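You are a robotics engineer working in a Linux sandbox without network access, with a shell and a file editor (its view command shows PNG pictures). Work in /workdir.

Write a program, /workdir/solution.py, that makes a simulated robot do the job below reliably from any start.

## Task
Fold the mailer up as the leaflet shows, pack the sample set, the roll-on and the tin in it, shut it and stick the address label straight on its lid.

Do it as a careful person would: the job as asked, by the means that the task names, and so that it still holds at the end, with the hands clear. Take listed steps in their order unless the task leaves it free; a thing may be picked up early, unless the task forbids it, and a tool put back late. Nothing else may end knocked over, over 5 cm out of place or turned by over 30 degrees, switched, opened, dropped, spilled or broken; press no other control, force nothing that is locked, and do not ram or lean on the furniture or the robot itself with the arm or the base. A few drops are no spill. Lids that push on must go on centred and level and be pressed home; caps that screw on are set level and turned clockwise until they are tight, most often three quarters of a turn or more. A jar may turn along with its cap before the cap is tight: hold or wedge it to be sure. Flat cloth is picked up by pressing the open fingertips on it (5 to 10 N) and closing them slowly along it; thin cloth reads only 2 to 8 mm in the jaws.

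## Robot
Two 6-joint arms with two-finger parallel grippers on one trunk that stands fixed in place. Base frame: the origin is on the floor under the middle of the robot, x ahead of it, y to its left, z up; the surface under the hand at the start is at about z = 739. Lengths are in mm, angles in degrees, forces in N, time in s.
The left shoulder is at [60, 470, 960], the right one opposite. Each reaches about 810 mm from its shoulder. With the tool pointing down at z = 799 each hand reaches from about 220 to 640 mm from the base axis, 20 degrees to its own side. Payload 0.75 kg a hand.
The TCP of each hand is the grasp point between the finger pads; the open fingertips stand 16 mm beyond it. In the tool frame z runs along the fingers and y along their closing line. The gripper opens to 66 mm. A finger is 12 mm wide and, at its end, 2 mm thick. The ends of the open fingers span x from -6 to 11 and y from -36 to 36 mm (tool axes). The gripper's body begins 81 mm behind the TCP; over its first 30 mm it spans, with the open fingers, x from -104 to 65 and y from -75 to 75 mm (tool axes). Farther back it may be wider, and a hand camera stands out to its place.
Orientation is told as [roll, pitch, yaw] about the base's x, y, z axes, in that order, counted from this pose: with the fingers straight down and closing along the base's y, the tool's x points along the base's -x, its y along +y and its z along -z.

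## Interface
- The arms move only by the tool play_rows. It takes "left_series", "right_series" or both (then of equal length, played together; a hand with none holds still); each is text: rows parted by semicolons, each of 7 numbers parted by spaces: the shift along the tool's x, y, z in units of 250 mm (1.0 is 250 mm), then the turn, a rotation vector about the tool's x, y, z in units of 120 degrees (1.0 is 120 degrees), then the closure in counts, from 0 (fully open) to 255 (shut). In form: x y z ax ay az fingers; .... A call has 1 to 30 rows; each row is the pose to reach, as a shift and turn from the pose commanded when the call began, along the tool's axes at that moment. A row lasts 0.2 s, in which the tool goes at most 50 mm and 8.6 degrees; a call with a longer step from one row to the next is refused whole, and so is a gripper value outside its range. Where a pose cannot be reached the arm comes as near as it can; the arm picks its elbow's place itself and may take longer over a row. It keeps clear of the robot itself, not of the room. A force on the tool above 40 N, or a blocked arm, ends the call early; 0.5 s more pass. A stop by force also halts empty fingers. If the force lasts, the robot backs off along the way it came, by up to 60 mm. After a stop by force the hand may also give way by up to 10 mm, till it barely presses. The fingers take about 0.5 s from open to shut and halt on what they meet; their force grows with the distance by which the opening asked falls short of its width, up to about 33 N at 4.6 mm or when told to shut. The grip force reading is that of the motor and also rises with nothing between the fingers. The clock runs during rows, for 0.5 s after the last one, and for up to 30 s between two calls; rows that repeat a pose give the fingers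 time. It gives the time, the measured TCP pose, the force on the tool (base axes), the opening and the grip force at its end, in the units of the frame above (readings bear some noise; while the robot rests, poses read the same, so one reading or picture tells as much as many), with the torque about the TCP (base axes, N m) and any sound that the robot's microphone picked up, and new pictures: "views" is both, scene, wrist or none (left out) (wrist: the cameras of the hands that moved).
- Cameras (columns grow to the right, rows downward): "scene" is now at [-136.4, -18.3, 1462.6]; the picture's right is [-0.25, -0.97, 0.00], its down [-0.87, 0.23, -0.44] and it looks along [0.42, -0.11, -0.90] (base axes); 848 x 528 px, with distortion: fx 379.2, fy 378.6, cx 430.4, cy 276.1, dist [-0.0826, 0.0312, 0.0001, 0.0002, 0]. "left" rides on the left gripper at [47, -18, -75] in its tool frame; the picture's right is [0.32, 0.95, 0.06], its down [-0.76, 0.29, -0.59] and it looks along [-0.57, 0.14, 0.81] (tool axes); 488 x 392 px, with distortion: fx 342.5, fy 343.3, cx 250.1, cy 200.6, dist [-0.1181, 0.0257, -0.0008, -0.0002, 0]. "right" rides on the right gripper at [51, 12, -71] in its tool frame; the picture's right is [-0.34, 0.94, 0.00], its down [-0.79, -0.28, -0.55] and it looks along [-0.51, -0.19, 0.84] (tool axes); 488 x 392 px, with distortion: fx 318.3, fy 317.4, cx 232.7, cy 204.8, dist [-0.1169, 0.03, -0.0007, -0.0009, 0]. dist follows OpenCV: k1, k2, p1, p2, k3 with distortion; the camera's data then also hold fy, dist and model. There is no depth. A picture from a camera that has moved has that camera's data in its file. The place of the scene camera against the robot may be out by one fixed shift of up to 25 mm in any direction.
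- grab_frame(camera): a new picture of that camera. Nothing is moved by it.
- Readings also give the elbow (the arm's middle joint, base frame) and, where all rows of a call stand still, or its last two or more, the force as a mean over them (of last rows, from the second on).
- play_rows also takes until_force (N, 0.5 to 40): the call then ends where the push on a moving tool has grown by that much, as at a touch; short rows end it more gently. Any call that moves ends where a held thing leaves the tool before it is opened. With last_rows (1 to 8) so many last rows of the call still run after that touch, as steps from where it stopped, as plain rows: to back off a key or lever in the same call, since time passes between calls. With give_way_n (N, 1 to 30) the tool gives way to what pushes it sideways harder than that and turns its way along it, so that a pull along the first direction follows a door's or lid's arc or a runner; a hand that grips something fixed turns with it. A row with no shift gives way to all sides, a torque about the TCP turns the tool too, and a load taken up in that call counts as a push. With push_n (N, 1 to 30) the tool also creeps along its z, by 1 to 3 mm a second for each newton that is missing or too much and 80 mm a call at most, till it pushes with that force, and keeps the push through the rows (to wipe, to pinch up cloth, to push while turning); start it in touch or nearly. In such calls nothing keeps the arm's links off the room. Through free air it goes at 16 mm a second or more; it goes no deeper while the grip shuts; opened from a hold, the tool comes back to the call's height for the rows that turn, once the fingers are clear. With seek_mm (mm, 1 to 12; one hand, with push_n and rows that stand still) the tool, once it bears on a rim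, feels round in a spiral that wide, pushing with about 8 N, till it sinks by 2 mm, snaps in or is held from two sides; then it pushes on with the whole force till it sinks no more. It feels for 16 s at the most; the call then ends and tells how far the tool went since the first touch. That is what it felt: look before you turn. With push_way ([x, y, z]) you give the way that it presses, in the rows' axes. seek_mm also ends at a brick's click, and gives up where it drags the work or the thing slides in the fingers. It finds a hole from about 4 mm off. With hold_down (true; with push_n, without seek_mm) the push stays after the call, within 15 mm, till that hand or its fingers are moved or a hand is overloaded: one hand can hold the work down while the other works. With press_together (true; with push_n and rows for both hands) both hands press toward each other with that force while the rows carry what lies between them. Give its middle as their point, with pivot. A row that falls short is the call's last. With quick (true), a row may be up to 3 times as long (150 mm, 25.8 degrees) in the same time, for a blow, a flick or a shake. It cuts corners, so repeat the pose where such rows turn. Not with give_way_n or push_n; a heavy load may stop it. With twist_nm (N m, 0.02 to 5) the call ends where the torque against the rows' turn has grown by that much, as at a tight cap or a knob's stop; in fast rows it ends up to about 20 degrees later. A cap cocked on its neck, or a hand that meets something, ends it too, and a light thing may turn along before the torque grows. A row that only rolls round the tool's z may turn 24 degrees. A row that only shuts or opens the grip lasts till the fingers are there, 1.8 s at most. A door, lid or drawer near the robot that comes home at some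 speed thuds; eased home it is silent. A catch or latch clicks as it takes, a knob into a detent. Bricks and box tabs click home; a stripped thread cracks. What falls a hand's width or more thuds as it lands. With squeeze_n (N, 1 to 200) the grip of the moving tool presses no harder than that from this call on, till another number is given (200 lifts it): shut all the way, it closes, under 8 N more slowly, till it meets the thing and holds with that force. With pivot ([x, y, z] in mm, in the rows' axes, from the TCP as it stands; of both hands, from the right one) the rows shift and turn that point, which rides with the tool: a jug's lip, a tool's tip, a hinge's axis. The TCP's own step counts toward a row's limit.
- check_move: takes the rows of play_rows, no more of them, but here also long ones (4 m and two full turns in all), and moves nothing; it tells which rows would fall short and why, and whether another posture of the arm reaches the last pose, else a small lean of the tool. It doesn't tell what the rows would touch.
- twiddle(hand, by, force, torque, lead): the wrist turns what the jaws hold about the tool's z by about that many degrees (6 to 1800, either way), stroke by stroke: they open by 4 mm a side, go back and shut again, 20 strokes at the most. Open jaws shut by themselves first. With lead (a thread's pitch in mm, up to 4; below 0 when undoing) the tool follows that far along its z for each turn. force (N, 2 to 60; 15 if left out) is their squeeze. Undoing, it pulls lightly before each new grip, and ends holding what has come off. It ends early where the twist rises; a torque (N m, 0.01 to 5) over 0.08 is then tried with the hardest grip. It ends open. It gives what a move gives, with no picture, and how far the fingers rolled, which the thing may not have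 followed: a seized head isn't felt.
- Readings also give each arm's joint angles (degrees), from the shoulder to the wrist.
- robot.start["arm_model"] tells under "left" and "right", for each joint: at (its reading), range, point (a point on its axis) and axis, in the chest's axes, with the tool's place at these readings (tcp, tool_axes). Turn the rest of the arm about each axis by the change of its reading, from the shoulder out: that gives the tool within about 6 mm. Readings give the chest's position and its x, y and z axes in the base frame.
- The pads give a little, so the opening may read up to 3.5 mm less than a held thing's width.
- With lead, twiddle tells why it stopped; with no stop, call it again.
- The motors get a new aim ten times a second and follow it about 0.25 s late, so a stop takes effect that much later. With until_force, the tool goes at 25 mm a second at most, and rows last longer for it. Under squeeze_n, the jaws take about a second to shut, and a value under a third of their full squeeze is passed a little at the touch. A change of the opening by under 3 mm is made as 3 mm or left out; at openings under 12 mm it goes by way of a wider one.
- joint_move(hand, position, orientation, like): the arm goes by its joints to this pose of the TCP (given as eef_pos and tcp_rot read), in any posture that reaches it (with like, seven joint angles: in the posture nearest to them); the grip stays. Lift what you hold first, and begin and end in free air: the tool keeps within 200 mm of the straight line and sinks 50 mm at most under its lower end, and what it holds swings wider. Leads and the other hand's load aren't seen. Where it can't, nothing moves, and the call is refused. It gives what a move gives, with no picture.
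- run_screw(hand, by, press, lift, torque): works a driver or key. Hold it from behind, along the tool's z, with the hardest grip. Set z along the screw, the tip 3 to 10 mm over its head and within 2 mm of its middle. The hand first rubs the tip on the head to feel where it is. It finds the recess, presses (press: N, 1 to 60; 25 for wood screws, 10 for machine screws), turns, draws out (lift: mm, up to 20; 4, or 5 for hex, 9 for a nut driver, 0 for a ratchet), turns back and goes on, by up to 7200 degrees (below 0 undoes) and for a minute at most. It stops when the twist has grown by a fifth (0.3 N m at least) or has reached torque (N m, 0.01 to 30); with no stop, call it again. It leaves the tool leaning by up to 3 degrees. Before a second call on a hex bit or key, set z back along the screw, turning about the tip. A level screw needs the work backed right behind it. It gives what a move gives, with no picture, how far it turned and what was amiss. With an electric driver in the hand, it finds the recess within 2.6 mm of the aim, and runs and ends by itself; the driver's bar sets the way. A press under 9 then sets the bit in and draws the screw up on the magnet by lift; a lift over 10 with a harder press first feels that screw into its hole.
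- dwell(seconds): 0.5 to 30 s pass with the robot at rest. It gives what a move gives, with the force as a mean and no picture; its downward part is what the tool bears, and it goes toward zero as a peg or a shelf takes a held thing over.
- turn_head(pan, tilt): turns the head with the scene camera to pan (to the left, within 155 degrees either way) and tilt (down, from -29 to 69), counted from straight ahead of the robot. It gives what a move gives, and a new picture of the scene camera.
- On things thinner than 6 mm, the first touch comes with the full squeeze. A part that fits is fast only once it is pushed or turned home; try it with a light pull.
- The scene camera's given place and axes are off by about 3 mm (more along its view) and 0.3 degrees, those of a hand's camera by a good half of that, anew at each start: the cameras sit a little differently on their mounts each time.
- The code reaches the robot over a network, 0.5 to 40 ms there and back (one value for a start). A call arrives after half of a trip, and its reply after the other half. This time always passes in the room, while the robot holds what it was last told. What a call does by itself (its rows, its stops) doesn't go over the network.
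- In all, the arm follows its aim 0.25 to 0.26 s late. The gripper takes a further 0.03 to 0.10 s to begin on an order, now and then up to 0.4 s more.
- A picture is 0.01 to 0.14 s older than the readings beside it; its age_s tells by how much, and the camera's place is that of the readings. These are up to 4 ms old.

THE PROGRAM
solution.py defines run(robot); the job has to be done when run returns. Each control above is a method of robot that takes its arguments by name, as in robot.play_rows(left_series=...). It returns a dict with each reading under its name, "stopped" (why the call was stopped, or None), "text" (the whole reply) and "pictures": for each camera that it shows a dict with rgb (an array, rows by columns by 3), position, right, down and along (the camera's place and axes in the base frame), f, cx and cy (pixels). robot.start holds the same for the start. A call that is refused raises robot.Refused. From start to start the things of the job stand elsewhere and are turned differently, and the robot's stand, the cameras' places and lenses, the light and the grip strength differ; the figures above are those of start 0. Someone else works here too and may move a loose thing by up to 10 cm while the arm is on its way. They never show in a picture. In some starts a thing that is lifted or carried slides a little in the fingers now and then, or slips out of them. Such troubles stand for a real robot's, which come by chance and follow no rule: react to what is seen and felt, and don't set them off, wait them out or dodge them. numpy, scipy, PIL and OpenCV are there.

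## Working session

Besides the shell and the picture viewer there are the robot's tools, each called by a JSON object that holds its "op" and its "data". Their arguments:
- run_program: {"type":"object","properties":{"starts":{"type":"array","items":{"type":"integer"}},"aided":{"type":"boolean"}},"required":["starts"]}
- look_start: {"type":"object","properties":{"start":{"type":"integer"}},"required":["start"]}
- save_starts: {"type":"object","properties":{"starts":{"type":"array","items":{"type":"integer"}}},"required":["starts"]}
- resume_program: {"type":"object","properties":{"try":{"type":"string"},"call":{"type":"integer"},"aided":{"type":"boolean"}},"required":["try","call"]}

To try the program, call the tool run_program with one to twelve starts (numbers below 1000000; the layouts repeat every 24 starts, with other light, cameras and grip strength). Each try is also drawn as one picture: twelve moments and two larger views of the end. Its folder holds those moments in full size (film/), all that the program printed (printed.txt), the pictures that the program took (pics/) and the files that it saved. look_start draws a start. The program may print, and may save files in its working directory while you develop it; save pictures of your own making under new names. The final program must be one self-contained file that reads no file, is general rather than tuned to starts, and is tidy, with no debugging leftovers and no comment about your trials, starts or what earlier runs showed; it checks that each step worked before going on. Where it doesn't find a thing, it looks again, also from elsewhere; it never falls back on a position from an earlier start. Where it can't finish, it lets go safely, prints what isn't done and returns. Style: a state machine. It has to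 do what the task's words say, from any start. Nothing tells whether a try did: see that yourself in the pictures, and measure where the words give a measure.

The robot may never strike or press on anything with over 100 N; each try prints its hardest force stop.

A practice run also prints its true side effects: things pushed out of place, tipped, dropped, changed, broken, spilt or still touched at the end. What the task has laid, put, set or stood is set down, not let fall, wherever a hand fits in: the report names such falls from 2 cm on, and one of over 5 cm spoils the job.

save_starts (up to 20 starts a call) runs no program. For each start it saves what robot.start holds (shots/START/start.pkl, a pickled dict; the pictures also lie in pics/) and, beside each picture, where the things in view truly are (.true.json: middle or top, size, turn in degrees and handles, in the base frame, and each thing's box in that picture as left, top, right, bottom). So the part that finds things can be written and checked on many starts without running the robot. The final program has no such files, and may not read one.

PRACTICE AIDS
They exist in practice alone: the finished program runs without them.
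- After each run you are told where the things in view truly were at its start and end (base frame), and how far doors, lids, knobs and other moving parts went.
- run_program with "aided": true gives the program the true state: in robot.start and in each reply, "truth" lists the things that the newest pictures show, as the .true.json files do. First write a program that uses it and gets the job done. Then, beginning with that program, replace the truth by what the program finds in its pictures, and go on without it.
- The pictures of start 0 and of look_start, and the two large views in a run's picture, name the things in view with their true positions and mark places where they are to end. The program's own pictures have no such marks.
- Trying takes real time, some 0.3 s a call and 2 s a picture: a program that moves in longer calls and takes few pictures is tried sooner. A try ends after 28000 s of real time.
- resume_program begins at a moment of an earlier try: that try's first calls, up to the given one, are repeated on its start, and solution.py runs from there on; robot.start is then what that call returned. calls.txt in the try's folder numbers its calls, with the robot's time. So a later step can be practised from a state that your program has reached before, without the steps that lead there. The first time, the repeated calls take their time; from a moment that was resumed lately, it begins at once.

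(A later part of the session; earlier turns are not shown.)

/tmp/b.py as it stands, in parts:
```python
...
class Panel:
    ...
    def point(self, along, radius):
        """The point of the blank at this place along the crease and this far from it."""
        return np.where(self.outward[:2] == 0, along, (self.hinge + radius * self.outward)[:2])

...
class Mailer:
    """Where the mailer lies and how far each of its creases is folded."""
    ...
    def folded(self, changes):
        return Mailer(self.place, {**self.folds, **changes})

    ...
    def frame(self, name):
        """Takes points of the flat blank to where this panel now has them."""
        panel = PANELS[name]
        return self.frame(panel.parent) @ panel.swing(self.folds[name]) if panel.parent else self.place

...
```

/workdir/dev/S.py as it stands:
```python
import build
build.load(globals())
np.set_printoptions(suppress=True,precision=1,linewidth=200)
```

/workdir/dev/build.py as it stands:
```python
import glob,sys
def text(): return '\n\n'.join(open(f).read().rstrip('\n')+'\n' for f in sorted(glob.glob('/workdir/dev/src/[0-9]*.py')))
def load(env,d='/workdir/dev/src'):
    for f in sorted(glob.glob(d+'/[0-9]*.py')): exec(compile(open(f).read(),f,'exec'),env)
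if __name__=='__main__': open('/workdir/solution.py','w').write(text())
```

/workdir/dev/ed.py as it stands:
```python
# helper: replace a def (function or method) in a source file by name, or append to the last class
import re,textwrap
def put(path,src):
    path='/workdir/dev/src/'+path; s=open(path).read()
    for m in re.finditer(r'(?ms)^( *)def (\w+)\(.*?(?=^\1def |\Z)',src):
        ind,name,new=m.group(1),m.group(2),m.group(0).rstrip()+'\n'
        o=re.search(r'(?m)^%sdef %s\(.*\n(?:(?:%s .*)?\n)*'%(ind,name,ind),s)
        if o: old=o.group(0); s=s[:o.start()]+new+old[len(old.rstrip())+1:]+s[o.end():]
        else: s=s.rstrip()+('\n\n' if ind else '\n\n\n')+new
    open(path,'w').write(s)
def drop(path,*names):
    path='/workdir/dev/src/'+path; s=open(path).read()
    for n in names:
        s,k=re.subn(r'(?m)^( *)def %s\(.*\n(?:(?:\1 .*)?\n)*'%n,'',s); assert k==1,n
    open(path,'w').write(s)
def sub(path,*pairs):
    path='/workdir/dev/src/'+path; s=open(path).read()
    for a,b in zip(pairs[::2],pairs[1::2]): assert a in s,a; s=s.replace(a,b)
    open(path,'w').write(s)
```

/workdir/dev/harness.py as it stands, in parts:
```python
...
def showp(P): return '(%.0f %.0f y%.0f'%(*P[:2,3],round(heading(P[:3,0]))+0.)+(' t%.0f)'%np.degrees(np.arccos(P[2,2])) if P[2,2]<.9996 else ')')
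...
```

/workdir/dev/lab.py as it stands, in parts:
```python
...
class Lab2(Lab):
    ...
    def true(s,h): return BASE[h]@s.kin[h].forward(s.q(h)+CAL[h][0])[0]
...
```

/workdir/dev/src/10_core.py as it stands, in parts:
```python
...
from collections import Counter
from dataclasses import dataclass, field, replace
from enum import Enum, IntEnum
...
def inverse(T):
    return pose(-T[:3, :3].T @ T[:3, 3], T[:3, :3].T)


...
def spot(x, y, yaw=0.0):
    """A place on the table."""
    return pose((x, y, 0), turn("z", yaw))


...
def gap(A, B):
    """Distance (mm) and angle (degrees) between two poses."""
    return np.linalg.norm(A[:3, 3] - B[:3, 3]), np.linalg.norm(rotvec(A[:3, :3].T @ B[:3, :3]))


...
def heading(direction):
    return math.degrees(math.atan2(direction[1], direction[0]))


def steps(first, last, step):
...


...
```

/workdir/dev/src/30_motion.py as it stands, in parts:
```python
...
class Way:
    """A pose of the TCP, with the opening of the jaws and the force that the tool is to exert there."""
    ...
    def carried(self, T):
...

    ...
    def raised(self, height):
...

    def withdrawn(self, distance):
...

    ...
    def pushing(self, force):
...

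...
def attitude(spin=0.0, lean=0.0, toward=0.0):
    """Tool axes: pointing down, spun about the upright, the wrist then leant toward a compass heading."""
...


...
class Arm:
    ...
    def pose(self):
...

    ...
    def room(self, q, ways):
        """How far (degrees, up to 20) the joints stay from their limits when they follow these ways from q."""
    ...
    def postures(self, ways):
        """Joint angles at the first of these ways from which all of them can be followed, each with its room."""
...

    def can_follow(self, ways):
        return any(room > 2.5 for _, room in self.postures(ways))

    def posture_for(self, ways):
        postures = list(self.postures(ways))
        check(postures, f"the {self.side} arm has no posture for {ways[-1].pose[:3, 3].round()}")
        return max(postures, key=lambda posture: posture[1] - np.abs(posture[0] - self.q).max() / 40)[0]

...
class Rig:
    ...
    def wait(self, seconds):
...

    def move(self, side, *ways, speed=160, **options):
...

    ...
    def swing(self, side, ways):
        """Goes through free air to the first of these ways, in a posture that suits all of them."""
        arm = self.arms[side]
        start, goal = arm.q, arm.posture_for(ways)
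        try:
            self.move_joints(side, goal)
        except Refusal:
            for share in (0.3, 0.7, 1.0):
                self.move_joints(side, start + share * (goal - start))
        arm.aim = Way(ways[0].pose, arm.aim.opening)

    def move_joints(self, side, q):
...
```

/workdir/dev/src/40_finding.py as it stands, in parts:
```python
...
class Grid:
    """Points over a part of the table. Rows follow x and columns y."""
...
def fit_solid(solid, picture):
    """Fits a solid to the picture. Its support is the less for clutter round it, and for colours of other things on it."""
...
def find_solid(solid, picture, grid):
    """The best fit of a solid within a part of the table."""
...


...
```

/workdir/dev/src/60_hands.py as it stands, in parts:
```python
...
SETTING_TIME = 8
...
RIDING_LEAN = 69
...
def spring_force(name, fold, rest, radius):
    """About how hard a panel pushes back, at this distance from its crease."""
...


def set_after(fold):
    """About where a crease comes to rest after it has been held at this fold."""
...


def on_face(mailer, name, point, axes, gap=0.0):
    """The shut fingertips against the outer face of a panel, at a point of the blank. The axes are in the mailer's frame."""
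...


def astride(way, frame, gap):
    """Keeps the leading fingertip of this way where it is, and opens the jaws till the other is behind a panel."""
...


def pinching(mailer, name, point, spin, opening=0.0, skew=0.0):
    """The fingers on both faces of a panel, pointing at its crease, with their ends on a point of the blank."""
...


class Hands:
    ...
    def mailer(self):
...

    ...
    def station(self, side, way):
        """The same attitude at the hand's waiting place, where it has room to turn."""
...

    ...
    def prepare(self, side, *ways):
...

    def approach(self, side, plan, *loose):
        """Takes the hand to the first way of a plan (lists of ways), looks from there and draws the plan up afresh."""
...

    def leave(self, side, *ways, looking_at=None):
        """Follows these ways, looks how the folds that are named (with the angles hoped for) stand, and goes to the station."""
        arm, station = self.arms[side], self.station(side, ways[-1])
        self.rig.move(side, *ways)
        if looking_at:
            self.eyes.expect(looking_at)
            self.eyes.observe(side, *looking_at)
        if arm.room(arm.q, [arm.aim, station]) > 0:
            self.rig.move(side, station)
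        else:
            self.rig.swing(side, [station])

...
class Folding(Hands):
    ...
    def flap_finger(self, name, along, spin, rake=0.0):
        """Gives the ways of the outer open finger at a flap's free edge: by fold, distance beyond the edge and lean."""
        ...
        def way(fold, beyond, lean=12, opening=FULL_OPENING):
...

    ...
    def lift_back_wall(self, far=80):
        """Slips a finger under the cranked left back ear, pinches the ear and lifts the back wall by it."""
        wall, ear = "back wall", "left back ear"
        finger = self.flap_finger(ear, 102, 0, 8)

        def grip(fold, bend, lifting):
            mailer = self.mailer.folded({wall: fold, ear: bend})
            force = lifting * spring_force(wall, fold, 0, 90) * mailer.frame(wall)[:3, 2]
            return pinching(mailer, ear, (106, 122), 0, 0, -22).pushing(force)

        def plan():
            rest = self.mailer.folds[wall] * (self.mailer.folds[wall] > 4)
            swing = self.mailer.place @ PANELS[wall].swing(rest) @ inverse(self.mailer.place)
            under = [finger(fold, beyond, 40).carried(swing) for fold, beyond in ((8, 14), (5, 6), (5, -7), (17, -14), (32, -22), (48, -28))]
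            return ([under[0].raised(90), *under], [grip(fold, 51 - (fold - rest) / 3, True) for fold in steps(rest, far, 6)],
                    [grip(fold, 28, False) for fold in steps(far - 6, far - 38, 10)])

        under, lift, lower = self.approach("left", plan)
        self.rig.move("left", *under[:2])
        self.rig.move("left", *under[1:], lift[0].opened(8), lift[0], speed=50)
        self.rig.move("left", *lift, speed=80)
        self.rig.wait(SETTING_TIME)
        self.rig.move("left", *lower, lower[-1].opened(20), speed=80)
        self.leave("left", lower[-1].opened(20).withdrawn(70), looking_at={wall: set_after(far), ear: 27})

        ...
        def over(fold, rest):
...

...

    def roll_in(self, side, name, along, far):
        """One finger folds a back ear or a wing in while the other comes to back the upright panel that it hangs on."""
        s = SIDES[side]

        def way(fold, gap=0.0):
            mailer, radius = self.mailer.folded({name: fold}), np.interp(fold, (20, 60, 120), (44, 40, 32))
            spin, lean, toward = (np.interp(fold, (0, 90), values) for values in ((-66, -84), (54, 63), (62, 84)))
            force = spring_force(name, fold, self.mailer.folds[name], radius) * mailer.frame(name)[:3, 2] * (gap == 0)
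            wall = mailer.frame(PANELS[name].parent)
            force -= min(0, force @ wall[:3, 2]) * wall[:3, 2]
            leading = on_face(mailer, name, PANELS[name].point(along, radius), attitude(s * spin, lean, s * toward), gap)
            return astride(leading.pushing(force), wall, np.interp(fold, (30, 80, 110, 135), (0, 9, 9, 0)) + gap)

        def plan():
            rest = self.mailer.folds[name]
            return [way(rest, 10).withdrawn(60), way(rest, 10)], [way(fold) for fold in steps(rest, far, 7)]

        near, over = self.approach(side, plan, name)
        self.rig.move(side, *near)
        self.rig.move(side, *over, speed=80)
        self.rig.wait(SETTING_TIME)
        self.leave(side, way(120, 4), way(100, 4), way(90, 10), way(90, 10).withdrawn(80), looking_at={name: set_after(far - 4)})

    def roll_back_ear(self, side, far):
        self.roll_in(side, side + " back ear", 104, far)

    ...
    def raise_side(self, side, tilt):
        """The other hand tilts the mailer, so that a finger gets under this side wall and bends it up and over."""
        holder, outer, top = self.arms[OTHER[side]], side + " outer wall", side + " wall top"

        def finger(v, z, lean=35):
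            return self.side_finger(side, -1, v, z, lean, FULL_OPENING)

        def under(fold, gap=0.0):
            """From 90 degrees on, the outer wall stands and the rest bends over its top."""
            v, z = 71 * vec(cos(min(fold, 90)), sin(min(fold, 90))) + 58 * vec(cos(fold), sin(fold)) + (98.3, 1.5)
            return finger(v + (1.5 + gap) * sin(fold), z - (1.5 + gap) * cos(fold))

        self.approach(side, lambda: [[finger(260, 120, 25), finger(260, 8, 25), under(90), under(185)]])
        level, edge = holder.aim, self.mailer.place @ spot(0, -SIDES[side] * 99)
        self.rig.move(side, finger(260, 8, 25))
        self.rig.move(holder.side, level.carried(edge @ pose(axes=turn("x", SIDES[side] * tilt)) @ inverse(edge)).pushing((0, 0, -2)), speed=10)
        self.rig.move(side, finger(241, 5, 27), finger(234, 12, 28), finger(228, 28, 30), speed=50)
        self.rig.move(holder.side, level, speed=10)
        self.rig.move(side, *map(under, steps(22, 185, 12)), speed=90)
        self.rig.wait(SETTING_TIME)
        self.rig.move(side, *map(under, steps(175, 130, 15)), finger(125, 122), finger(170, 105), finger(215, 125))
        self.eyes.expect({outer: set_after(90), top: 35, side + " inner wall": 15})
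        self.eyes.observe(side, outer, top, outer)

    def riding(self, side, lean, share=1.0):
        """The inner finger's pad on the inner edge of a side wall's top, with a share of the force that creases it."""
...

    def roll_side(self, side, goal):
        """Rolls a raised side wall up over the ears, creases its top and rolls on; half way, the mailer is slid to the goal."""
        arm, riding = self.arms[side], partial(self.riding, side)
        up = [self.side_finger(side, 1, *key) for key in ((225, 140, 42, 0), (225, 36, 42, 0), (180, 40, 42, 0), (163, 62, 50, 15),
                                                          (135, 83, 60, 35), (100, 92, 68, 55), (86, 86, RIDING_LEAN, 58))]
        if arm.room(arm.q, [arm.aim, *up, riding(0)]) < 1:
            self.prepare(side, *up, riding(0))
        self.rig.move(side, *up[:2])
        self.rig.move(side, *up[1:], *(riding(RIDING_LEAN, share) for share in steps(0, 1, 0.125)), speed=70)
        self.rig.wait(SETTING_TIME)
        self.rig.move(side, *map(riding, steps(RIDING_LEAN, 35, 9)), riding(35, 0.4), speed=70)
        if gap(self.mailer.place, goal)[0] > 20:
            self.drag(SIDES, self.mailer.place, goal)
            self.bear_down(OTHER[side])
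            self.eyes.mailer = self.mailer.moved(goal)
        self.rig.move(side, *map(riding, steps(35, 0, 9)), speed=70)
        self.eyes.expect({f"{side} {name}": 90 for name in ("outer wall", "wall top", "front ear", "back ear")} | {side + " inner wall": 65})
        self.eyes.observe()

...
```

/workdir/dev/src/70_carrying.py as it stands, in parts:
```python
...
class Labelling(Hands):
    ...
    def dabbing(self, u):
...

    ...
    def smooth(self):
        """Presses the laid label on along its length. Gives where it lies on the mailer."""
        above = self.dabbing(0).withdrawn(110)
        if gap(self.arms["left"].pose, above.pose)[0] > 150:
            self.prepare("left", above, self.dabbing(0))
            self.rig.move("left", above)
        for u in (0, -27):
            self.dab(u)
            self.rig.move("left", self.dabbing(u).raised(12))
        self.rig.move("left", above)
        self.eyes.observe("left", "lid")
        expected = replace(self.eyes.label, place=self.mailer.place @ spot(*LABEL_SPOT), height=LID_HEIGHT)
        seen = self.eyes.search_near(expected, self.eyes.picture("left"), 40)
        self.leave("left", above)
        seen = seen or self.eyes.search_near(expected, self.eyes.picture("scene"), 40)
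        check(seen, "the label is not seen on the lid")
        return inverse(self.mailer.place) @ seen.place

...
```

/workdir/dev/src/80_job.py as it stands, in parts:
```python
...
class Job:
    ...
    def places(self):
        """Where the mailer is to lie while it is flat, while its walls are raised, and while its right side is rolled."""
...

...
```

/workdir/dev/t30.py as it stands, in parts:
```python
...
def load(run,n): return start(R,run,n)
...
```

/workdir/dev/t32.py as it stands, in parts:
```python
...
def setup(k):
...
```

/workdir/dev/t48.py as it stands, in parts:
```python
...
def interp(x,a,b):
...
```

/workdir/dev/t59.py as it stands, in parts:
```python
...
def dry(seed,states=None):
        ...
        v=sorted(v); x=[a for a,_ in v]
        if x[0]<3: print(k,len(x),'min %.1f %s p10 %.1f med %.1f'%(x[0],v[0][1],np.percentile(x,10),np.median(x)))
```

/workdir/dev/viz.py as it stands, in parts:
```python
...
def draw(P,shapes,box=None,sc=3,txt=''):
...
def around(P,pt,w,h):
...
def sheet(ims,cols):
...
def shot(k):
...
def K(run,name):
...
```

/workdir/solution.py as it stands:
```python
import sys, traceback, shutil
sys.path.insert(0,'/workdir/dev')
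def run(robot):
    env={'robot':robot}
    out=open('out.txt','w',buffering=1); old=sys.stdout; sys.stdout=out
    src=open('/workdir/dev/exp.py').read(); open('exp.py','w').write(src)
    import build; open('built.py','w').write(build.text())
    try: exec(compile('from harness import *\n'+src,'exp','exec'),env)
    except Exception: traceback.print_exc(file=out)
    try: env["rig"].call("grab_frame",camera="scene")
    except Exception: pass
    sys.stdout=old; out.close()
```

```bash
cd /workdir/dev; cat > t60.py <<'E'
# room of lift_back_wall for skews and places, random calibrations
from t59 import *
def ways(F_,skew,far=80):
    wall, ear = "back wall", "left back ear"
    finger = F_.flap_finger(ear, 102, 0, 8)
    def grip(fold,bend): return pinching(F_.mailer.folded({wall: fold, ear: bend}), ear, (106, 122), 0, 0, skew)
    under=[finger(fold, beyond, 40) for fold, beyond in ((8, 14), (5, 6), (5, -7), (17, -14), (32, -22), (48, -28))]
    w=[under[0].raised(90), *under]+[grip(f,51-f/3) for f in steps(0,far,6)]+[grip(f,28) for f in steps(far-6,far-38,10)]
    return [F_.station('left',w[0])]+w
J=setup(19); e=J.eyes; tz=viz.shot(19)[2]; a=J.rig.arms['left']
print([ (k,showp(setup(k).places()[0])) for k in range(24)])
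for P in ((305,-65,0),(305,-130,-5),(305,-130,0),(305,-130,5),(305,-65,5),(280,-65,-5)):
    e.mailer=Mailer(spot(*P)); o=[]
    for skew in (-22,-16,-10,-4):
        R=[]
        for seed in range(25):
            r=np.random.default_rng(seed); h='left'
            v=X[h].mean(0)+X[h].std(0)*r.normal(size=9)*1.3; a.offsets=v[:6]; a.footing=pose((*v[6:8],-tz+r.normal()*4))
            R.append(max([r for _,r in a.postures(ways(J.folding,skew))],default=-1))
        o.append('%d: min %.1f med %.1f'%(skew,min(R),np.median(R)))
    print(P,*o,sep=' | ',flush=True)
E
time python3 t60.py
```

```text
[(0, '(305 -65 y0)'), (1, '(305 -65 y0)'), (2, '(305 -96 y0)'), (3, '(305 -102 y0)'), (4, '(305 -65 y0)'), (5, '(304 -65 y0)'), (6, '(305 -65 y0)'), (7, '(305 -125 y0)'), (8, '(305 -65 y0)'), (9, '(305 -65 y0)'), (10, '(305 -65 y0)'), (11, '(305 -132 y0)'), (12, '(300 -65 y0)'), (13, '(299 -65 y0)'), (14, '(305 -65 y0)'), (15, '(305 -65 y0)'), (16, '(305 -65 y0)'), (17, '(305 -71 y0)'), (18, '(305 -65 y0)'), (19, '(305 -120 y0)'), (20, '(305 -65 y0)'), (21, '(305 -114 y0)'), (22, '(305 -65 y0)'), (23, '(305 -65 y0)')]
(305, -65, 0) | -22: min 11.2 med 14.3 | -16: min 7.8 med 11.3 | -10: min 5.1 med 8.6 | -4: min 3.3 med 6.7
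(305, -130, -5) | -22: min -1.0 med -1.0 | -16: min 1.4 med 5.9 | -10: min 7.1 med 10.9 | -4: min 8.3 med 11.6
(305, -130, 0) | -22: min 2.5 med 6.8 | -16: min 8.0 med 11.2 | -10: min 3.4 med 8.4 | -4: min -1.0 med 5.9
(305, -130, 5) | -22: min 1.6 med 7.4 | -16: min -1.0 med 2.3 | -10: min -1.0 med -1.0 | -4: min -1.0 med -1.0
(305, -65, 5) | -22: min 7.2 med 10.6 | -16: min 3.1 med 7.6 | -10: min -1.0 med 4.7 | -4: min -1.0 med 2.5
(280, -65, -5) | -22: min 10.1 med 13.7 | -16: min 9.3 med 12.9 | -10: min 6.2 med 9.7 | -4: min 4.8 med 7.6
real	1m2.303s
user	1m2.153s
sys	0m0.184s
```

```bash
cd /workdir/dev; cat > e_.py <<'E'
from ed import *
put('30_motion.py','''
    def can_follow(self, ways):
        return any(room > 2.5 for _, room in self.postures(ways))
''')
sub('30_motion.py','''    def posture_for(self, ways):''','''    def ease(self, ways):
        """The room that the best posture leaves the joints along these ways, as far as it matters."""
        return min(6, max((room for _, room in self.postures(ways)), default=0))

    def posture_for(self, ways):''')
sub('60_hands.py','''        def grip(fold, bend, lifting):
            mailer = self.mailer.folded({wall: fold, ear: bend})
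            force = lifting * spring_force(wall, fold, 0, 90) * mailer.frame(wall)[:3, 2]
            return pinching(mailer, ear, (106, 122), 0, 0, -22).pushing(force)

        def plan():
''','''        def grip(fold, bend, skew, lifting):
            mailer = self.mailer.folded({wall: fold, ear: bend})
            force = lifting * spring_force(wall, fold, 0, 90) * mailer.frame(wall)[:3, 2]
            return pinching(mailer, ear, (106, 122), 0, 0, skew).pushing(force)

        def plan(skew):
''','''[grip(fold, 51 - (fold - rest) / 3, True) for''','''[grip(fold, 51 - (fold - rest) / 3, skew, True) for''',
'''[grip(fold, 28, False) for''','''[grip(fold, 28, skew, False) for''',
'''        under, lift, lower = self.approach("left", plan)
''','''        under, lift, lower = self.approach("left", self.easiest("left", plan, (-22, -16, -10, -27)))
''','''    def leave(self, side, *ways, looking_at=None):''','''    def easiest(self, side, plan, choices):
        """The plan for the first of these choices that the arm can follow with ease, or else for the best of them."""
        return max((partial(plan, choice) for choice in choices), key=lambda chosen: self.arms[side].ease(sum(chosen(), [])))

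    def leave(self, side, *ways, looking_at=None):''')
E
python3 e_.py; (python3 t59.py "[43,179,203,168]+list(range(300,360))" > o1.txt &) ; python3 t59.py "range(360,424)" > o2.txt; sleep 20; cat o1.txt o2.txt
```

```text
168 TROUBLE FOLD_RIGHT_EARS the right arm has no posture for [362.  23.  63.] (402 86 y-3) r [-1.2 -0.1  0.4 -0.6  2.  -4.8]
335 TROUBLE FOLD_RIGHT_EARS the right arm has no posture for [457.  31.  52.] (402 111 y3) r [-0.6 -0.2  0.8  0.4  2.1  0.1]
359 TROUBLE FOLD_RIGHT_EARS the right arm has no posture for [459.  34.  52.] (404 114 y3) r [ 1.1 -0.3  0.3 -0.8  1.9  2. ]
P r:roll_in:341 64 min -1.0  p10 7.6 med 11.5
M r:roll_in:342 62 min 2.5 j2+ p10 8.2 med 11.7
P r:twist:367 62 min -1.0  p10 7.8 med 11.2
M r:seat_side:462 61 min 3.0 j4- p10 3.4 med 4.0
383 TROUBLE FOLD_RIGHT_EARS the right arm has no posture for [457.  31.  52.] (401 111 y3) r [-0.5  0.3  0.5 -4.5 -3.  -1.6]
P r:roll_in:341 64 min -1.0  p10 8.1 med 11.4
M r:seat_side:462 63 min 3.0 j4- p10 3.6 med 4.2
```

```bash
cd /workdir/dev; cat > e_.py <<'E'
from ed import *
sub('60_hands.py','''        def way(fold, gap=0.0):
            mailer, radius = self.mailer.folded({name: fold}), np.interp(fold, (20, 60, 120), (44, 40, 32))
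            spin, lean, toward = (np.interp(fold, (0, 90), values) for values in ((-66, -84), (54, 63), (62, 84)))
''','''        def way(fold, gap=0.0):
            mailer, radius = self.mailer.folded({name: fold}), np.interp(fold, (20, 60, 120), (44, 40, 32))
            square = 84 + np.clip(-s * heading(mailer.place[:3, 0]), 0, 5)
            spin, lean, toward = (np.interp(fold, (0, 90), values) for values in ((-66, -square), (54, 63), (62, square)))
''',
'''        def plan():
            rest = self.mailer.folds[name]
            return ([grip(rest, 32).withdrawn(75)''','''        def plan(least):
            rest = max(self.mailer.folds[name], least)
            return ([grip(rest, 32).withdrawn(75)''',
'''        near, over = self.approach(side, plan, name)
        self.rig.move(side, *near, over[0], *over)''','''        near, over = self.approach(side, self.easiest(side, plan, (-20, -3)), name)
        self.rig.move(side, *near, over[0], *over)''')
E
python3 e_.py; sed -i 's/if x\[0\]<3:/if x[0]<5:/' t59.py; (python3 t59.py "[168,335,359,383]+list(range(23,24*30,24))" > o1.txt &) ; python3 t59.py "range(0,24*34,24)" > o2.txt; sleep 10; cat o1.txt; echo; cat o2.txt; python3 - <<'E'
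import sys; sys.path.insert(0,'/workdir/dev')
from t32 import *
print([ (k,round(setup(k).places()[2][1,3])) for k in range(24)])
E
```

```text
335 TROUBLE FOLD_RIGHT_EARS the right arm has no posture for [457.  31.  53.] (402 111 y3) r [-0.6 -0.2  0.8  0.4  2.1  0.1]
359 TROUBLE FOLD_RIGHT_EARS the right arm has no posture for [459.  34.  53.] (404 114 y3) r [ 1.1 -0.3  0.3 -0.8  1.9  2. ]
383 TROUBLE FOLD_RIGHT_EARS the right arm has no posture for [456.  31.  53.] (401 111 y3) r [-0.5  0.3  0.5 -4.5 -3.  -1.6]
335 TROUBLE FOLD_RIGHT_EARS the right arm has no posture for [457.  31.  53.] (402 111 y3) r [-0.6 -0.2  0.8  0.4  2.1  0.1]
359 TROUBLE FOLD_RIGHT_EARS the right arm has no posture for [459.  34.  53.] (404 114 y3) r [ 1.1 -0.3  0.3 -0.8  1.9  2. ]
383 TROUBLE FOLD_RIGHT_EARS the right arm has no posture for [456.  31.  53.] (401 111 y3) r [-0.5  0.3  0.5 -4.5 -3.  -1.6]
503 TROUBLE ROLL_RIGHT_SIDE no reach r:raise_side:411 j6- (397 111 y-2) r [ 1.3 -0.1 -0.1  4.6  1.1 -4.6]
671 TROUBLE ROLL_RIGHT_SIDE the right arm has no posture for [371.  16.  69.] (402 112 y0) r [-0.3 -0.2 -0.1  4.2 -0.7  1.6]
P r:roll_in:342 34 min -1.0  p10 -1.0 med 6.4
M r:roll_in:343 28 min 2.4 j2+ p10 2.5 med 7.0
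M r:raise_side:411 28 min -16.5 j6- p10 17.0 med 21.6
M r:roll_side:438 26 min 2.7 j4- p10 3.6 med 4.2
M r:latch_side:449 26 min 3.1 j4- p10 3.6 med 4.2
M r:latch_side:450 26 min 3.8 j4- p10 4.0 med 4.6
M r:latch_side:452 26 min 3.5 j4- p10 3.8 med 4.4
M r:latch_side:455 26 min 3.5 j4- p10 3.8 med 4.4
M r:latch_side:457 26 min 3.5 j4- p10 3.8 med 4.4
M r:latch_side:458 26 min 3.5 j4- p10 3.8 med 4.4
M r:seat_side:463 26 min 2.9 j4- p10 3.3 med 4.0
M l:roll_side:438 26 min 3.5 j4- p10 3.9 med 4.2
M l:latch_side:449 26 min 3.5 j4- p10 3.9 med 4.2
M l:latch_side:450 26 min 3.9 j4- p10 4.2 med 4.6
M l:latch_side:452 26 min 3.7 j4- p10 4.1 med 4.4
M l:latch_side:455 26 min 3.7 j4- p10 4.1 med 4.4
M l:latch_side:457 26 min 3.7 j4- p10 4.1 med 4.4
M l:latch_side:458 26 min 3.7 j4- p10 4.1 med 4.4
M l:seat_side:463 26 min 3.3 j4- p10 3.7 med 4.0
P r:roll_side:429 1 min -1.0  p10 -1.0 med -1.0

P r:roll_in:342 34 min 2.8  p10 4.7 med 7.9
M r:roll_in:343 34 min 2.7 j2+ p10 4.6 med 7.8
M r:roll_side:438 34 min 3.3 j4- p10 4.1 med 4.6
M r:latch_side:449 34 min 3.2 j4- p10 4.0 med 4.6
M r:latch_side:450 34 min 3.8 j4- p10 4.5 med 4.9
M r:latch_side:452 34 min 3.5 j4- p10 4.3 med 4.8
M r:latch_side:455 34 min 3.5 j4- p10 4.3 med 4.7
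M r:latch_side:457 34 min 3.5 j4- p10 4.3 med 4.7
M r:latch_side:458 34 min 3.5 j4- p10 4.3 med 4.7
M r:seat_side:463 34 min 3.0 j4- p10 3.8 med 4.4
M l:roll_side:438 34 min 3.8 j4- p10 4.1 med 4.3
M l:latch_side:449 34 min 3.7 j4- p10 4.1 med 4.3
M l:latch_side:450 34 min 4.1 j4- p10 4.5 med 4.6
M l:latch_side:452 34 min 3.9 j4- p10 4.3 med 4.5
M l:latch_side:455 34 min 3.9 j4- p10 4.3 med 4.5
M l:latch_side:457 34 min 3.9 j4- p10 4.3 med 4.5
M l:latch_side:458 34 min 3.9 j4- p10 4.3 med 4.5
M l:seat_side:463 34 min 3.5 j4- p10 3.9 med 4.1
[(0, 88), (1, 65), (2, 40), (3, 40), (4, 40), (5, 79), (6, 40), (7, 40), (8, 41), (9, 40), (10, 40), (11, 40), (12, 40), (13, 40), (14, 59), (15, 40), (16, 40), (17, 40), (18, 40), (19, 40), (20, 40), (21, 40), (22, 43), (23, 110)]
```

```bash
cd /workdir; cat runs/078_start95/printed.txt | head; cat runs/078_start90/printed.txt | head
```

```text
ROLL_RIGHT_SIDE: the right arm has no posture for [371.  20.  70.]
FOLD_RIGHT_EARS: the right back ear stands at 11 degrees
FOLD_RIGHT_EARS: the right arm has no posture for [474. -38.  53.]
PACK: the fingers do not pass the tin
PACK: the tin does not lie where it was
```

```bash
cd /workdir/dev; cat > e_.py <<'E'
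from ed import *
sub('60_hands.py','''            square = 84 + np.clip(-s * heading(mailer.place[:3, 0]), 0, 5)
            spin, lean, toward = (np.interp(fold, (0, 90), values) for values in ((-66, -square), (54, 63), (62, square)))
''','''            spin, lean, toward = (np.interp(fold, (0, 90), values) for values in ((-66, -84), (54, 63), (62, 84)))
''')
E
python3 e_.py; cat > t61.py <<'E'
from t59 import *
_p=Arm.posture_for
def pf(s,ways):
    try: return _p(s,ways)
    except Trouble:
        print(s.joints.range.T); qs(s,ways); raise
Arm.posture_for=pf
for seed in eval(sys.argv[1]): print(dry(seed)[0])
E
python3 t61.py "[335,671,503]"
```

```text
[[-175. -104.    2. -175. -105. -175.]
 [ 175.   70.  178.  175.  126.  175.]]
right 17,14,105,52,82,-70  26,69,33,53,85,-51  30,70,34,54,79,-51!13  31,68,41,55,77,-54  31,65,47,57,74,-59  31,64,51,59,71,-64  31,62,55,60,69,-68  31,61,58,62,67,-73  32,60,60,64,65,-77  32,60,62,66,63,-81  32,59,64,68,61,-84  33,59,66,70,60,-88  33,58,67,72,58,-92  34,58,68,75,57,-96  34,58,70,77,55,-100  35,57,71,79,54,-103  35,57,72,82,52,-107  36,57,72,82,51,-108  36,57,71,82,51,-108  36,58,70,82,51,-107  36,58,69,82,51,-107  37,58,69,82,51,-106  37,58,68,82,51,-106  37,59,68,81,50,-105  38,59,66,81,50,-104  38,60,65,81,50,-104  38,60,64,80,50,-103
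TROUBLE FOLD_RIGHT_EARS the right arm has no posture for [457.  31.  52.] (402 111 y3) r [-0.6 -0.2  0.8  0.4  2.1  0.1]
[[-175. -104.    2. -175. -105. -175.]
 [ 175.   70.  178.  175.  126.  175.]]
right 25,-5,124,45,48,-185  38,14,117,57,32,-190  38,29,119,88,28,-225  43,32,111,81,26,-213  42,32,112,93,33,-225  41,36,110,104,42,-235  43,42,104,110,49,-239  44,45,101,112,49,-239  54,70,14,9,101,-127!31
TROUBLE ROLL_RIGHT_SIDE the right arm has no posture for [371.  16.  69.] (402 112 y0) r [-0.3 -0.2 -0.1  4.2 -0.7  1.6]
TROUBLE ROLL_RIGHT_SIDE no reach r:raise_side:410 j6- (397 111 y-2) r [ 1.3 -0.1 -0.1  4.6  1.1 -4.6]
```

```bash
cd /workdir/dev; cat > e_.py <<'E'
from ed import *
put('60_hands.py','''
    def roll_in(self, side, name, along, far):
        """One finger folds a back ear or a wing in while the other comes to back the upright panel that it hangs on."""
        s = SIDES[side]

        def way(fold, gap=0.0, swerve=0.0):
            mailer, radius = self.mailer.folded({name: fold}), np.interp(fold, (20, 60, 120), (44, 40, 32))
            spin, lean, toward = (np.interp(fold, (0, 90), values) for values in ((-66 - swerve, -84), (54, 63), (62 + swerve, 84)))
            force = spring_force(name, fold, self.mailer.folds[name], radius) * mailer.frame(name)[:3, 2] * (gap == 0)
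            wall = mailer.frame(PANELS[name].parent)
            force -= min(0, force @ wall[:3, 2]) * wall[:3, 2]
            leading = on_face(mailer, name, PANELS[name].point(along, radius), attitude(s * spin, lean, s * toward), gap)
            return astride(leading.pushing(force), wall, np.interp(fold, (30, 80, 110, 135), (0, 9, 9, 0)) + gap)

        def plan(swerve):
            rest = self.mailer.folds[name]
            near = way(rest, 10, swerve)
            return [near.withdrawn(60), near], [way(fold, 0, swerve) for fold in steps(rest, far, 7)]

        near, over = self.approach(side, self.easiest(side, plan, (0, 5, 10)), name)
        self.rig.move(side, *near)
        self.rig.move(side, *over, speed=80)
        self.rig.wait(SETTING_TIME)
        self.leave(side, way(120, 4), way(100, 4), way(90, 10), way(90, 10).withdrawn(80), looking_at={name: set_after(far - 4)})
''')
sub('60_hands.py','''finger(260, 8, 25), under(90), under(185)]])''','''finger(260, 8, 25), under(90), under(185), self.riding(side, RIDING_LEAN)]])''',
'''        if arm.room(arm.q, [arm.aim, *up, riding(0)]) < 1:
            self.prepare(side, *up, riding(0))
''','''        onward = [riding(35), *(riding(lean).carried(goal @ inverse(self.mailer.place)) for lean in (35, 0))]
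        if arm.room(arm.q, [arm.aim, *up, *onward]) < 1:
            self.prepare(side, *up, *onward)
''')
E
python3 e_.py; (python3 t59.py "[168]+list(range(23,24*40,24))" > o1.txt &) ; python3 t59.py "range(500,540)" > o2.txt; sleep 15; cat o1.txt | grep -v 'j4- p10'; echo; cat o2.txt | grep -v 'j4- p10'
```

```text
(no output)
```

```bash
cd /workdir/dev; sleep 20; pgrep -f t59; tail -n 4 o1.txt o2.txt; grep -c TROUBLE o1.txt o2.txt
```

```text
==> o1.txt <==
M l:latch_side:456 41 min 3.7 j4- p10 4.1 med 4.4
M l:latch_side:458 41 min 3.7 j4- p10 4.1 med 4.4
M l:latch_side:459 41 min 3.7 j4- p10 4.1 med 4.4
M l:seat_side:464 41 min 3.3 j4- p10 3.8 med 4.0

==> o2.txt <==
M l:latch_side:456 40 min 3.9 j4- p10 4.3 med 4.5
M l:latch_side:458 40 min 3.9 j4- p10 4.3 med 4.5
M l:latch_side:459 40 min 3.9 j4- p10 4.3 med 4.5
M l:seat_side:464 40 min 3.4 j4- p10 3.9 med 4.2
o1.txt:0
o2.txt:0
```

```bash
cd /workdir/dev; ls ../runs/078_start94/pics | grep png | tail -70 | tr '\n' ' '; cat ../runs/078_start94/printed.txt | cut -c1-200; cat mont.py; tail -n 150 ../runs/078_start94/calls.txt | head -30 | cut -c1-160
```

```text
510_scene.png 512_left.png 514_scene.png 516_left.png 518_scene.png 520_left.png 524_scene.png 525_scene.png 529_left.png 532_scene.png 534_scene.png 536_left.png 538_scene.png 540_left.png 542_scene.png 544_left.png 546_scene.png 548_left.png 550_scene.png 552_left.png 554_scene.png 556_left.png 560_scene.png 561_scene.png 565_left.png 568_scene.png 570_scene.png 572_left.png 574_scene.png 576_left.png 578_scene.png 580_left.png 582_scene.png 584_left.png 586_scene.png 588_left.png 590_scene.png 592_left.png 596_scene.png 597_scene.png 601_left.png 604_scene.png 606_scene.png 608_left.png 610_scene.png 612_left.png 614_scene.png 616_left.png 618_scene.png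 620_left.png 622_scene.png 624_left.png 626_scene.png 628_left.png 632_scene.png 633_scene.png 637_left.png 640_scene.png 642_scene.png 644_left.png 646_scene.png 648_left.png 650_scene.png 652_left.png 654_scene.png 656_left.png 658_scene.png 660_left.png 662_scene.png 664_left.png PACK: the move was stopped: stopped in row 4 (left hand): the held thing left the tool; the commanded pose is now the measured one
PACK: the tin is not seen
PACK: the tin is not seen
PACK: the tin is not seen
PACK: the tin is not seen
PACK: the tin is not seen
Not done: packing the goods, shutting the lid, sticking the label on
import sys, cv2, numpy as np, os
# usage: mont.py cols width files...
cols=int(sys.argv[1]); w=int(sys.argv[2]); ims=[]
for f in sys.argv[3:]:
    crop=None
    if '@' in f: f,c=f.split('@'); crop=[int(x) for x in c.split(',')]
    a=cv2.imread(f)
    if crop is None and os.environ.get('CROP') and a.shape[1]>700: crop=[int(x) for x in os.environ['CROP'].split(',')]
    if crop: a=a[crop[1]:crop[3],crop[0]:crop[2]]
    a=cv2.resize(a,(w,int(a.shape[0]*w/a.shape[1])),interpolation=cv2.INTER_AREA if w<a.shape[1] else cv2.INTER_CUBIC)
    cv2.putText(a,os.path.basename(f)[:-4],(3,14),0,0.5,(0,255,255),1); ims.append(a)
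h=max(a.shape[0] for a in ims)
ims=[np.pad(a,((0,h-a.shape[0]),(0,0),(0,0))) for a in ims]
while len(ims)%cols: ims.append(ims[0]*0)
cv2.imwrite('/workdir/pics/m.png',np.vstack([np.hstack(ims[i:i+cols]) for i in range(0,len(ims),cols)]))
488 782.1 s grab_frame
489 783.3 s dwell
490 783.3 s grab_frame
491 784.6 s play_rows
492 785.5 s play_rows
493 786.4 s play_rows
494 786.4 s grab_frame
495 786.7 s grab_frame
496 789.6 s joint_move
497 792.0 s play_rows
498 793.0 s dwell
499 793.0 s grab_frame
500 794.0 s play_rows
501 795.9 s play_rows
502 796.2 s grab_frame
503 798.8 s joint_move
504 798.8 s grab_frame
505 800.1 s dwell
506 800.1 s grab_frame
507 801.6 s joint_move
508 801.6 s grab_frame
509 802.9 s dwell
510 802.9 s grab_frame
511 805.6 s joint_move
512 805.6 s grab_frame
513 806.9 s dwell
514 806.9 s grab_frame
515 811.6 s joint_move
516 811.6 s grab_frame
517 812.9 s dwell
```

```bash
cd /workdir/runs/078_start94/pics; python3 /workdir/dev/mont.py 3 488 493_left.png 504_left.png 508_left.png 512_left.png 529_left.png 524_scene.png@130,60,430,300; cat 524_scene.json | head -c 700
```

```text
{"position": [-120.5, 0.1, 1475.1], "right": [0.001, -1.0, 0.0], "down": [-0.8194, -0.0008, -0.5732], "along": [0.5732, 0.0006, -0.8194], "f": 412.7, "cx": 411.1, "cy": 255.5, "fy": 412.5, "dist": [-0.063, 0.0075, 0.0002, -0.0008, 0], "model": "radial", "age_s": 0.035}
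```

View /workdir/pics/m.png

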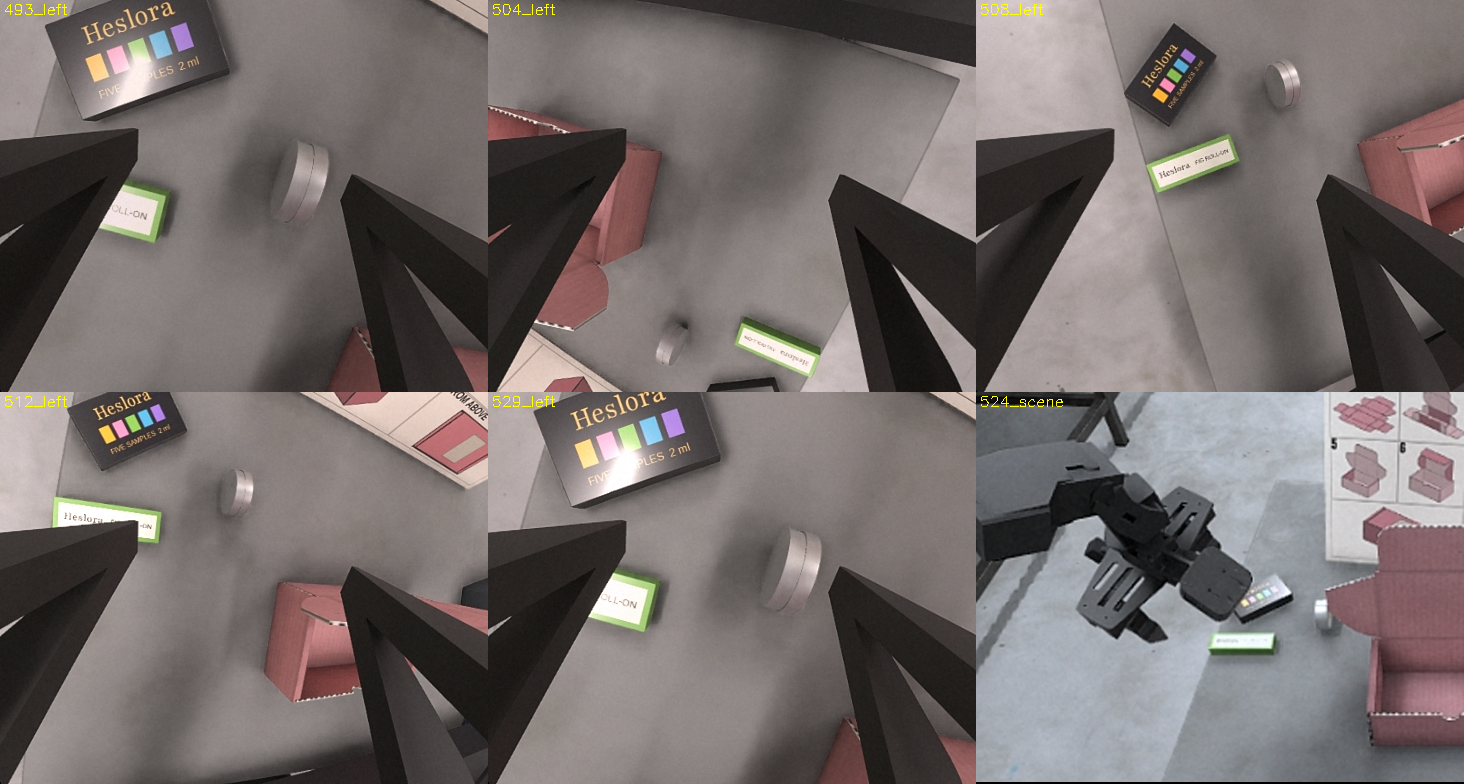

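```bash
cd /workdir; for k in 84 85 86 87 88 89 92 93; do echo "$k: $(cat runs/078_start$k/printed.txt | cut -c1-330)"; done; cd dev; ./ov 079; python3 - <<'E'
import json,glob,collections
c=collections.Counter()
for f in glob.glob('/workdir/shots/*/pics/*scene*.true.json'):
    d=json.load(open(f)); d=d if isinstance(d,list) else d.get('things',d)
    for t in d:
        if t['name'] in('tin','roll-on','sample set'): c[t['name'],round(t['tilt'])]+=1
print(c)
E
```

```text
84: STICK_LABEL: joint_move was refused: it found no way there; nothing moved
85: LAY_OUT: the tin is not between the fingers
86: SMOOTH_LABEL: the label is not straight
87: 
88: FOLD_RIGHT_EARS: the right back ear stands at 6 degrees
89: 
92: 
93: 
079_start84 123 LAY_OUT: stopped in row 1 (left hand): the held thing left the tool; the commanded pose is now the measured one; 717 STICK_LABEL: joint_move was refused: it found no way there; nothing moved; 750 END State.DONE
079_start86 654 SMOOTH_LABEL: the label is not straight; 668 END State.DONE
079_start88 646 END State.DONE
079_start90 646 END State.DONE
079_start94 662 END State.DONE
079_start95 99 LAY_OUT: the roll-on is not between the fingers; 506 PACK: stopped in row 4 (left hand): the held thing left the tool; the commanded pose is now the measured one; 701 END State.DONE
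Counter({('sample set', 0): 36, ('roll-on', 0): 36, ('tin', 0): 36})
```

```bash
cd /workdir/dev; ./show 079_start86 640 670 | grep -v '^  ' ; ./show 079_start84 708 730 150; cat viz.py | head -40; cat t30.py | head -20
```

```text
## 642 1071s SMOOTH_LABEL 
# 650 smooth:372 (378 -23 y-1) lid:91 tf:88 lwt:93 liw:86 rwt:94 riw:86 ERR -1,0,0 tf+32 lwt-7 liw+8 rwt-8 riw+8
# 652_left address label (393 -30 y-91) ERR 12,10,90
#! recover
## 654 1084s SMOOTH_LABEL 
# 664 smooth:372 (378 -23 y-1) lid:92 tf:88 lwt:93 liw:86 rwt:94 riw:86 ERR -1,-1,0 tf+32 lwt-7 liw+8 rwt-8 riw+8
# 666_left address label (381 -42 y-2) ERR -1,-2,-1
END State.DONE
# 708_right address label (352 -456 y3) ERR -2,-1,0
  709 1133s pinch:328  [R lag -2,1,-2 F -4,-2,2 o50]
  710 1137s pinch:330 addr(362,-455,90 y-87 t4) [R lag 0,0,2 F 6,-1,0 o0]
  711 1140s peel:336 addr(320,-461,130 y-88 t72) [R lag 2,-3,1 F 0,-1,-3 o0]
## 711 1140s STICK_LABEL 
  712 1141s stick:342  q 20,-6,121,-150,-60,89
  713 1143s stick:343  [L lag -5,0,-3 F -5,6,0 o0]
# 716 stick:344 (381 -9 y0) lwt:94 liw:86 rwt:94 riw:86 ERR 0,-1,0 lwt-8 liw+8 rwt-8 riw+8
   REFUSED stick:346 joint_move was refused: it found no way there; nothing moved
  717 1146s stick:346 addr(387,-337,172 y-74 t51) q 17,-22,148,31,11,72
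   REFUSED stick:346 joint_move was refused: it found no way there; nothing movedSTICK_LABEL: joint_move was refused: it found no way there; nothing m
#! recover
  718 1147s release:112 addr(388,-337,172 y-75 t52) [L lag -2,2,-8 F 3,-3,1 o16]
  719 1149s release:115 addr(388,-337,172 y-74 t52) [L lag 0,0,1 F 6,-1,-1 o16]
  720 1150s release:115  [L lag 1,1,2 F 6,-1,0 o16]
## 720 1150s STICK_LABEL 
  721 1151s stick:342  q 20,-5,120,-151,-60,89
  722 1153s stick:343  [L lag -1,1,-2 F -6,6,0 o0]
# 725 stick:344 (381 -9 y0) lwt:94 liw:86 rwt:94 riw:86 ERR 0,-1,0 lwt-8 liw+8 rwt-8 riw+8
   REFUSED stick:346 joint_move was refused: it found no way there; nothing moved
  726 1156s stick:346 addr(412,-288,206 y-73 t41) q 28,-20,147,49,-7,61
  727 1157s stick:346 addr(415,-273,220 y-80 t34) q 44,-16,147,77,-31,44
  728 1158s stick:346 addr(390,-291,206 y-89 t35) q 56,-13,146,96,-49,33
  729 1161s stick:347 addr(388,-29,108 y-89 t36) [R lag 0,-2,-3 F 0,-2,1 o0]
from S import *
import pickle,json,glob
COL={1:(0,255,0),2:(0,255,255),3:(255,128,0),4:(255,0,255),5:(0,0,255),6:(0,0,255),7:(0,255,255),8:(0,255,0),9:(0,255,0)}
def pic(d):
    P=Picture(d); P.rgb=np.array(d['rgb']); return P
def draw(P,shapes,box=None,sc=3,txt=''):
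    if box is None: box=(0,0,*P.rgb.shape[1::-1])
    x0,y0,x1,y1=box; im=cv2.resize(np.pad(P.rgb,((200,200),(200,200),(0,0)))[y0+200:y1+200,x0+200:x1+200,::-1],None,fx=sc,fy=sc,interpolation=cv2.INTER_CUBIC)
    for s in shapes:
        g=Sighting(s,P)
        for p,c in zip(g.px,g.cues): cv2.circle(im,tuple((((p-(x0,y0)+.5)*sc-.5)*8).round().astype(int).tolist()),8,COL[c],-1,cv2.LINE_AA,3)
    cv2.putText(im,txt,(3,14),0,.5,(0,255,255)); return im
def around(P,pt,w,h):
    c=P.project(np.array(pt,float)).round().astype(int); return (c[0]-w//2,c[1]-h//2,c[0]+w//2,c[1]+h//2)
def sheet(ims,cols):
    h,w=np.max([i.shape[:2] for i in ims],0); ims=[np.pad(i,((0,h-i.shape[0]),(0,w-i.shape[1]),(0,0))) for i in ims]
    while len(ims)%cols: ims.append(ims[0]*0)
    cv2.imwrite('/workdir/pics/m.png',np.vstack([np.hstack(ims[i:i+cols]) for i in range(0,len(ims),cols)]))
def true_mailer(truth,tz):
    m=truth['mailer']; return Mailer(spot(*m['centre'][:2],m['yaw']+90)).folded({n[7:]:t['now'] for n,t in truth.items() if 'now' in t and n[7:] in PANELS})
def kload(run,n,cam='scene'):
    d=pickle.load(open(glob.glob('/workdir/runs/%03d_*/k_%03d_%s.pkl'%(run,n,cam))[0],'rb')); return pic(d['pic']),d
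def shot(k):
    st=pickle.load(open(f'/workdir/shots/{k}/start.pkl','rb')); tr={t['name']:t for t in json.load(open(f'/workdir/shots/{k}/pics/000_scene.true.json'))['things']}
    return st,tr,tr['mailer']['centre'][2]-1.5
SHOTS=list(range(36))
def K(run,name):
    d=pickle.load(open(glob.glob('/workdir/runs/%s*/k_%s*'%(run,name.replace('k_','').replace('.pkl','')))[0],'rb')); p=dict(d['pic']); p['rgb']=cv2.imdecode(p['rgb'],1); P=pic(p); P.T=d['T']; P.d=d; return P
def observations(run):
    out=[]
    with open(glob.glob('/workdir/runs/%s*/obs.pkl'%run)[0],'rb') as g:
        while True:
            try: out.append(dict(pickle.load(g),run=run))
            except EOFError: return out
def OB(run,n):
    o=next(o for o in observations(run) if o['n']==n); return load_obs(o)
def load_obs(o):
    prior=Mailer(*o['prior']); T=Mailer(*o['true']); T=Mailer(spot(*T.place[:2,3],heading(T.place[:3,0])),{n:T.folds[n] if n in o['fresh'] else prior.folds[n] for n in PANELS})
    return [K(o['run'],i) for i in o['ids']],prior,T,o
def view(P,M,txt='',w=400):
from harness import *
import glob
class R: start={}
def load(run,n): return start(R,run,n)
if __name__=='__main__':
  for run in sorted(glob.glob('../runs/05[89]*')):
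    try: rig,J=load(run[8:],130)
    except EOFError: continue
    print(run[8:],[a.offsets.round(1) for a in rig.arms.values()])
  rig,J=load('059_start2',326); H=J.folding
  for a in rig.arms.values(): a.offsets=np.zeros(6)
  for side,pl in (('right',(398,40)),('right',(398,110)),('right',(385,-10)),('left',(385,-10))):
    J.eyes.mailer=J.eyes.mailer.moved(spot(*pl)); s=SIDES[side]
    W=[H.side_finger(side,1,*k) for k in ((260,8,25,0),(225,36,42,0),(135,83,60,35),(86,86,69,58),(86,70,35,20),(90,60,15,10),(90,54,0,10),(90,12,0,10),(90,140,0,10))]; W.append(H.station(side,W[-1]))
    for seed in ((-150,-50,20),(30,50,-160)): qs(rig.arms[side],W,seed)
```

```bash
cd /workdir/dev; cat > t62.py <<'E'
from t30 import *
import viz
ims=[]
for n in (652,666):
    rig,J=load('079_start86',n); e=J.eyes; P=viz.K('079_start86','%d_left'%n)
    ex=replace(e.label,place=e.mailer.place@spot(*LABEL_SPOT),height=LID_HEIGHT); m=ex.place[:2,3]
    a=fit_solid(ex,P); b=find_solid(ex,P,Grid(m-40,m+41,2)); print(a.support,b.support,e.label.size)
    ims.append(viz.draw(P,[a.shape,b.shape],viz.around(P,(*m,72),260,220),2))
viz.sheet(ims,2)
E
python3 t62.py
```

```text
0.8387096774193549 0.877878312183463 [81.2 56.7]
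0.8628472164273262 0.8628472164273262 [81.2 56.7]
```

View /workdir/pics/m.png

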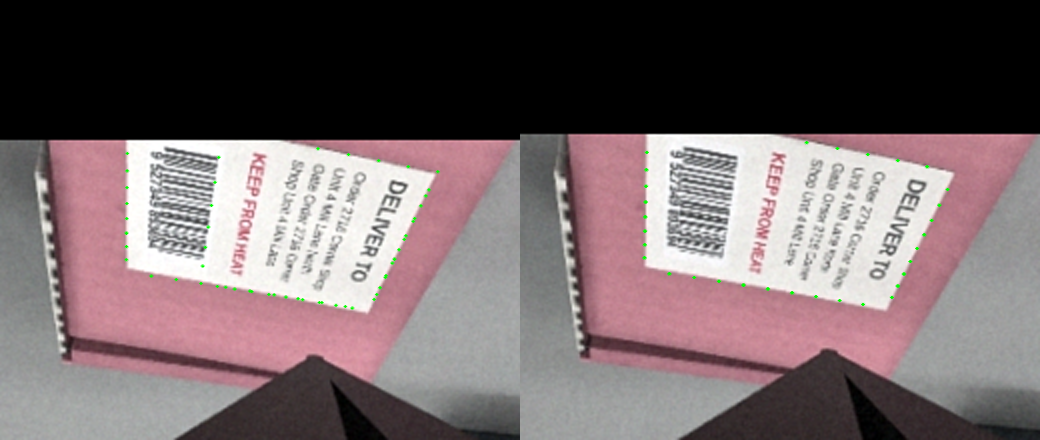

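```bash
cd /workdir/dev; cat > e_.py <<'E'
from ed import *
sub('70_carrying.py','''        above = self.dabbing(0).withdrawn(110)
        if gap(self.arms["left"].pose, above.pose)[0] > 150:''','''        above = Way(self.dabbing(0).pose @ pose((32, 0, -120)))
        if gap(self.arms["left"].pose, self.dabbing(0).pose)[0] > 50:''')
sub('30_motion.py','''            for share in (0.3, 0.7, 1.0):
                self.move_joints(side, start + share * (goal - start))
''','''            for share in (0.2, 0.4, 0.6, 0.8):
                with suppress(Refusal):
                    self.move_joints(side, start + share * (goal - start))
            self.move_joints(side, goal)
''')
sub('10_core.py','''from dataclasses''','''from contextlib import suppress
from dataclasses''')
E
python3 e_.py; python3 build.py; cp ../solution.py solution_080.py; python3 -m pyflakes ../solution.py 2>&1 | head; wc ../solution.py
```

```text
python3.13: No module named pyflakes
  2392  13254 118262 ../solution.py
```

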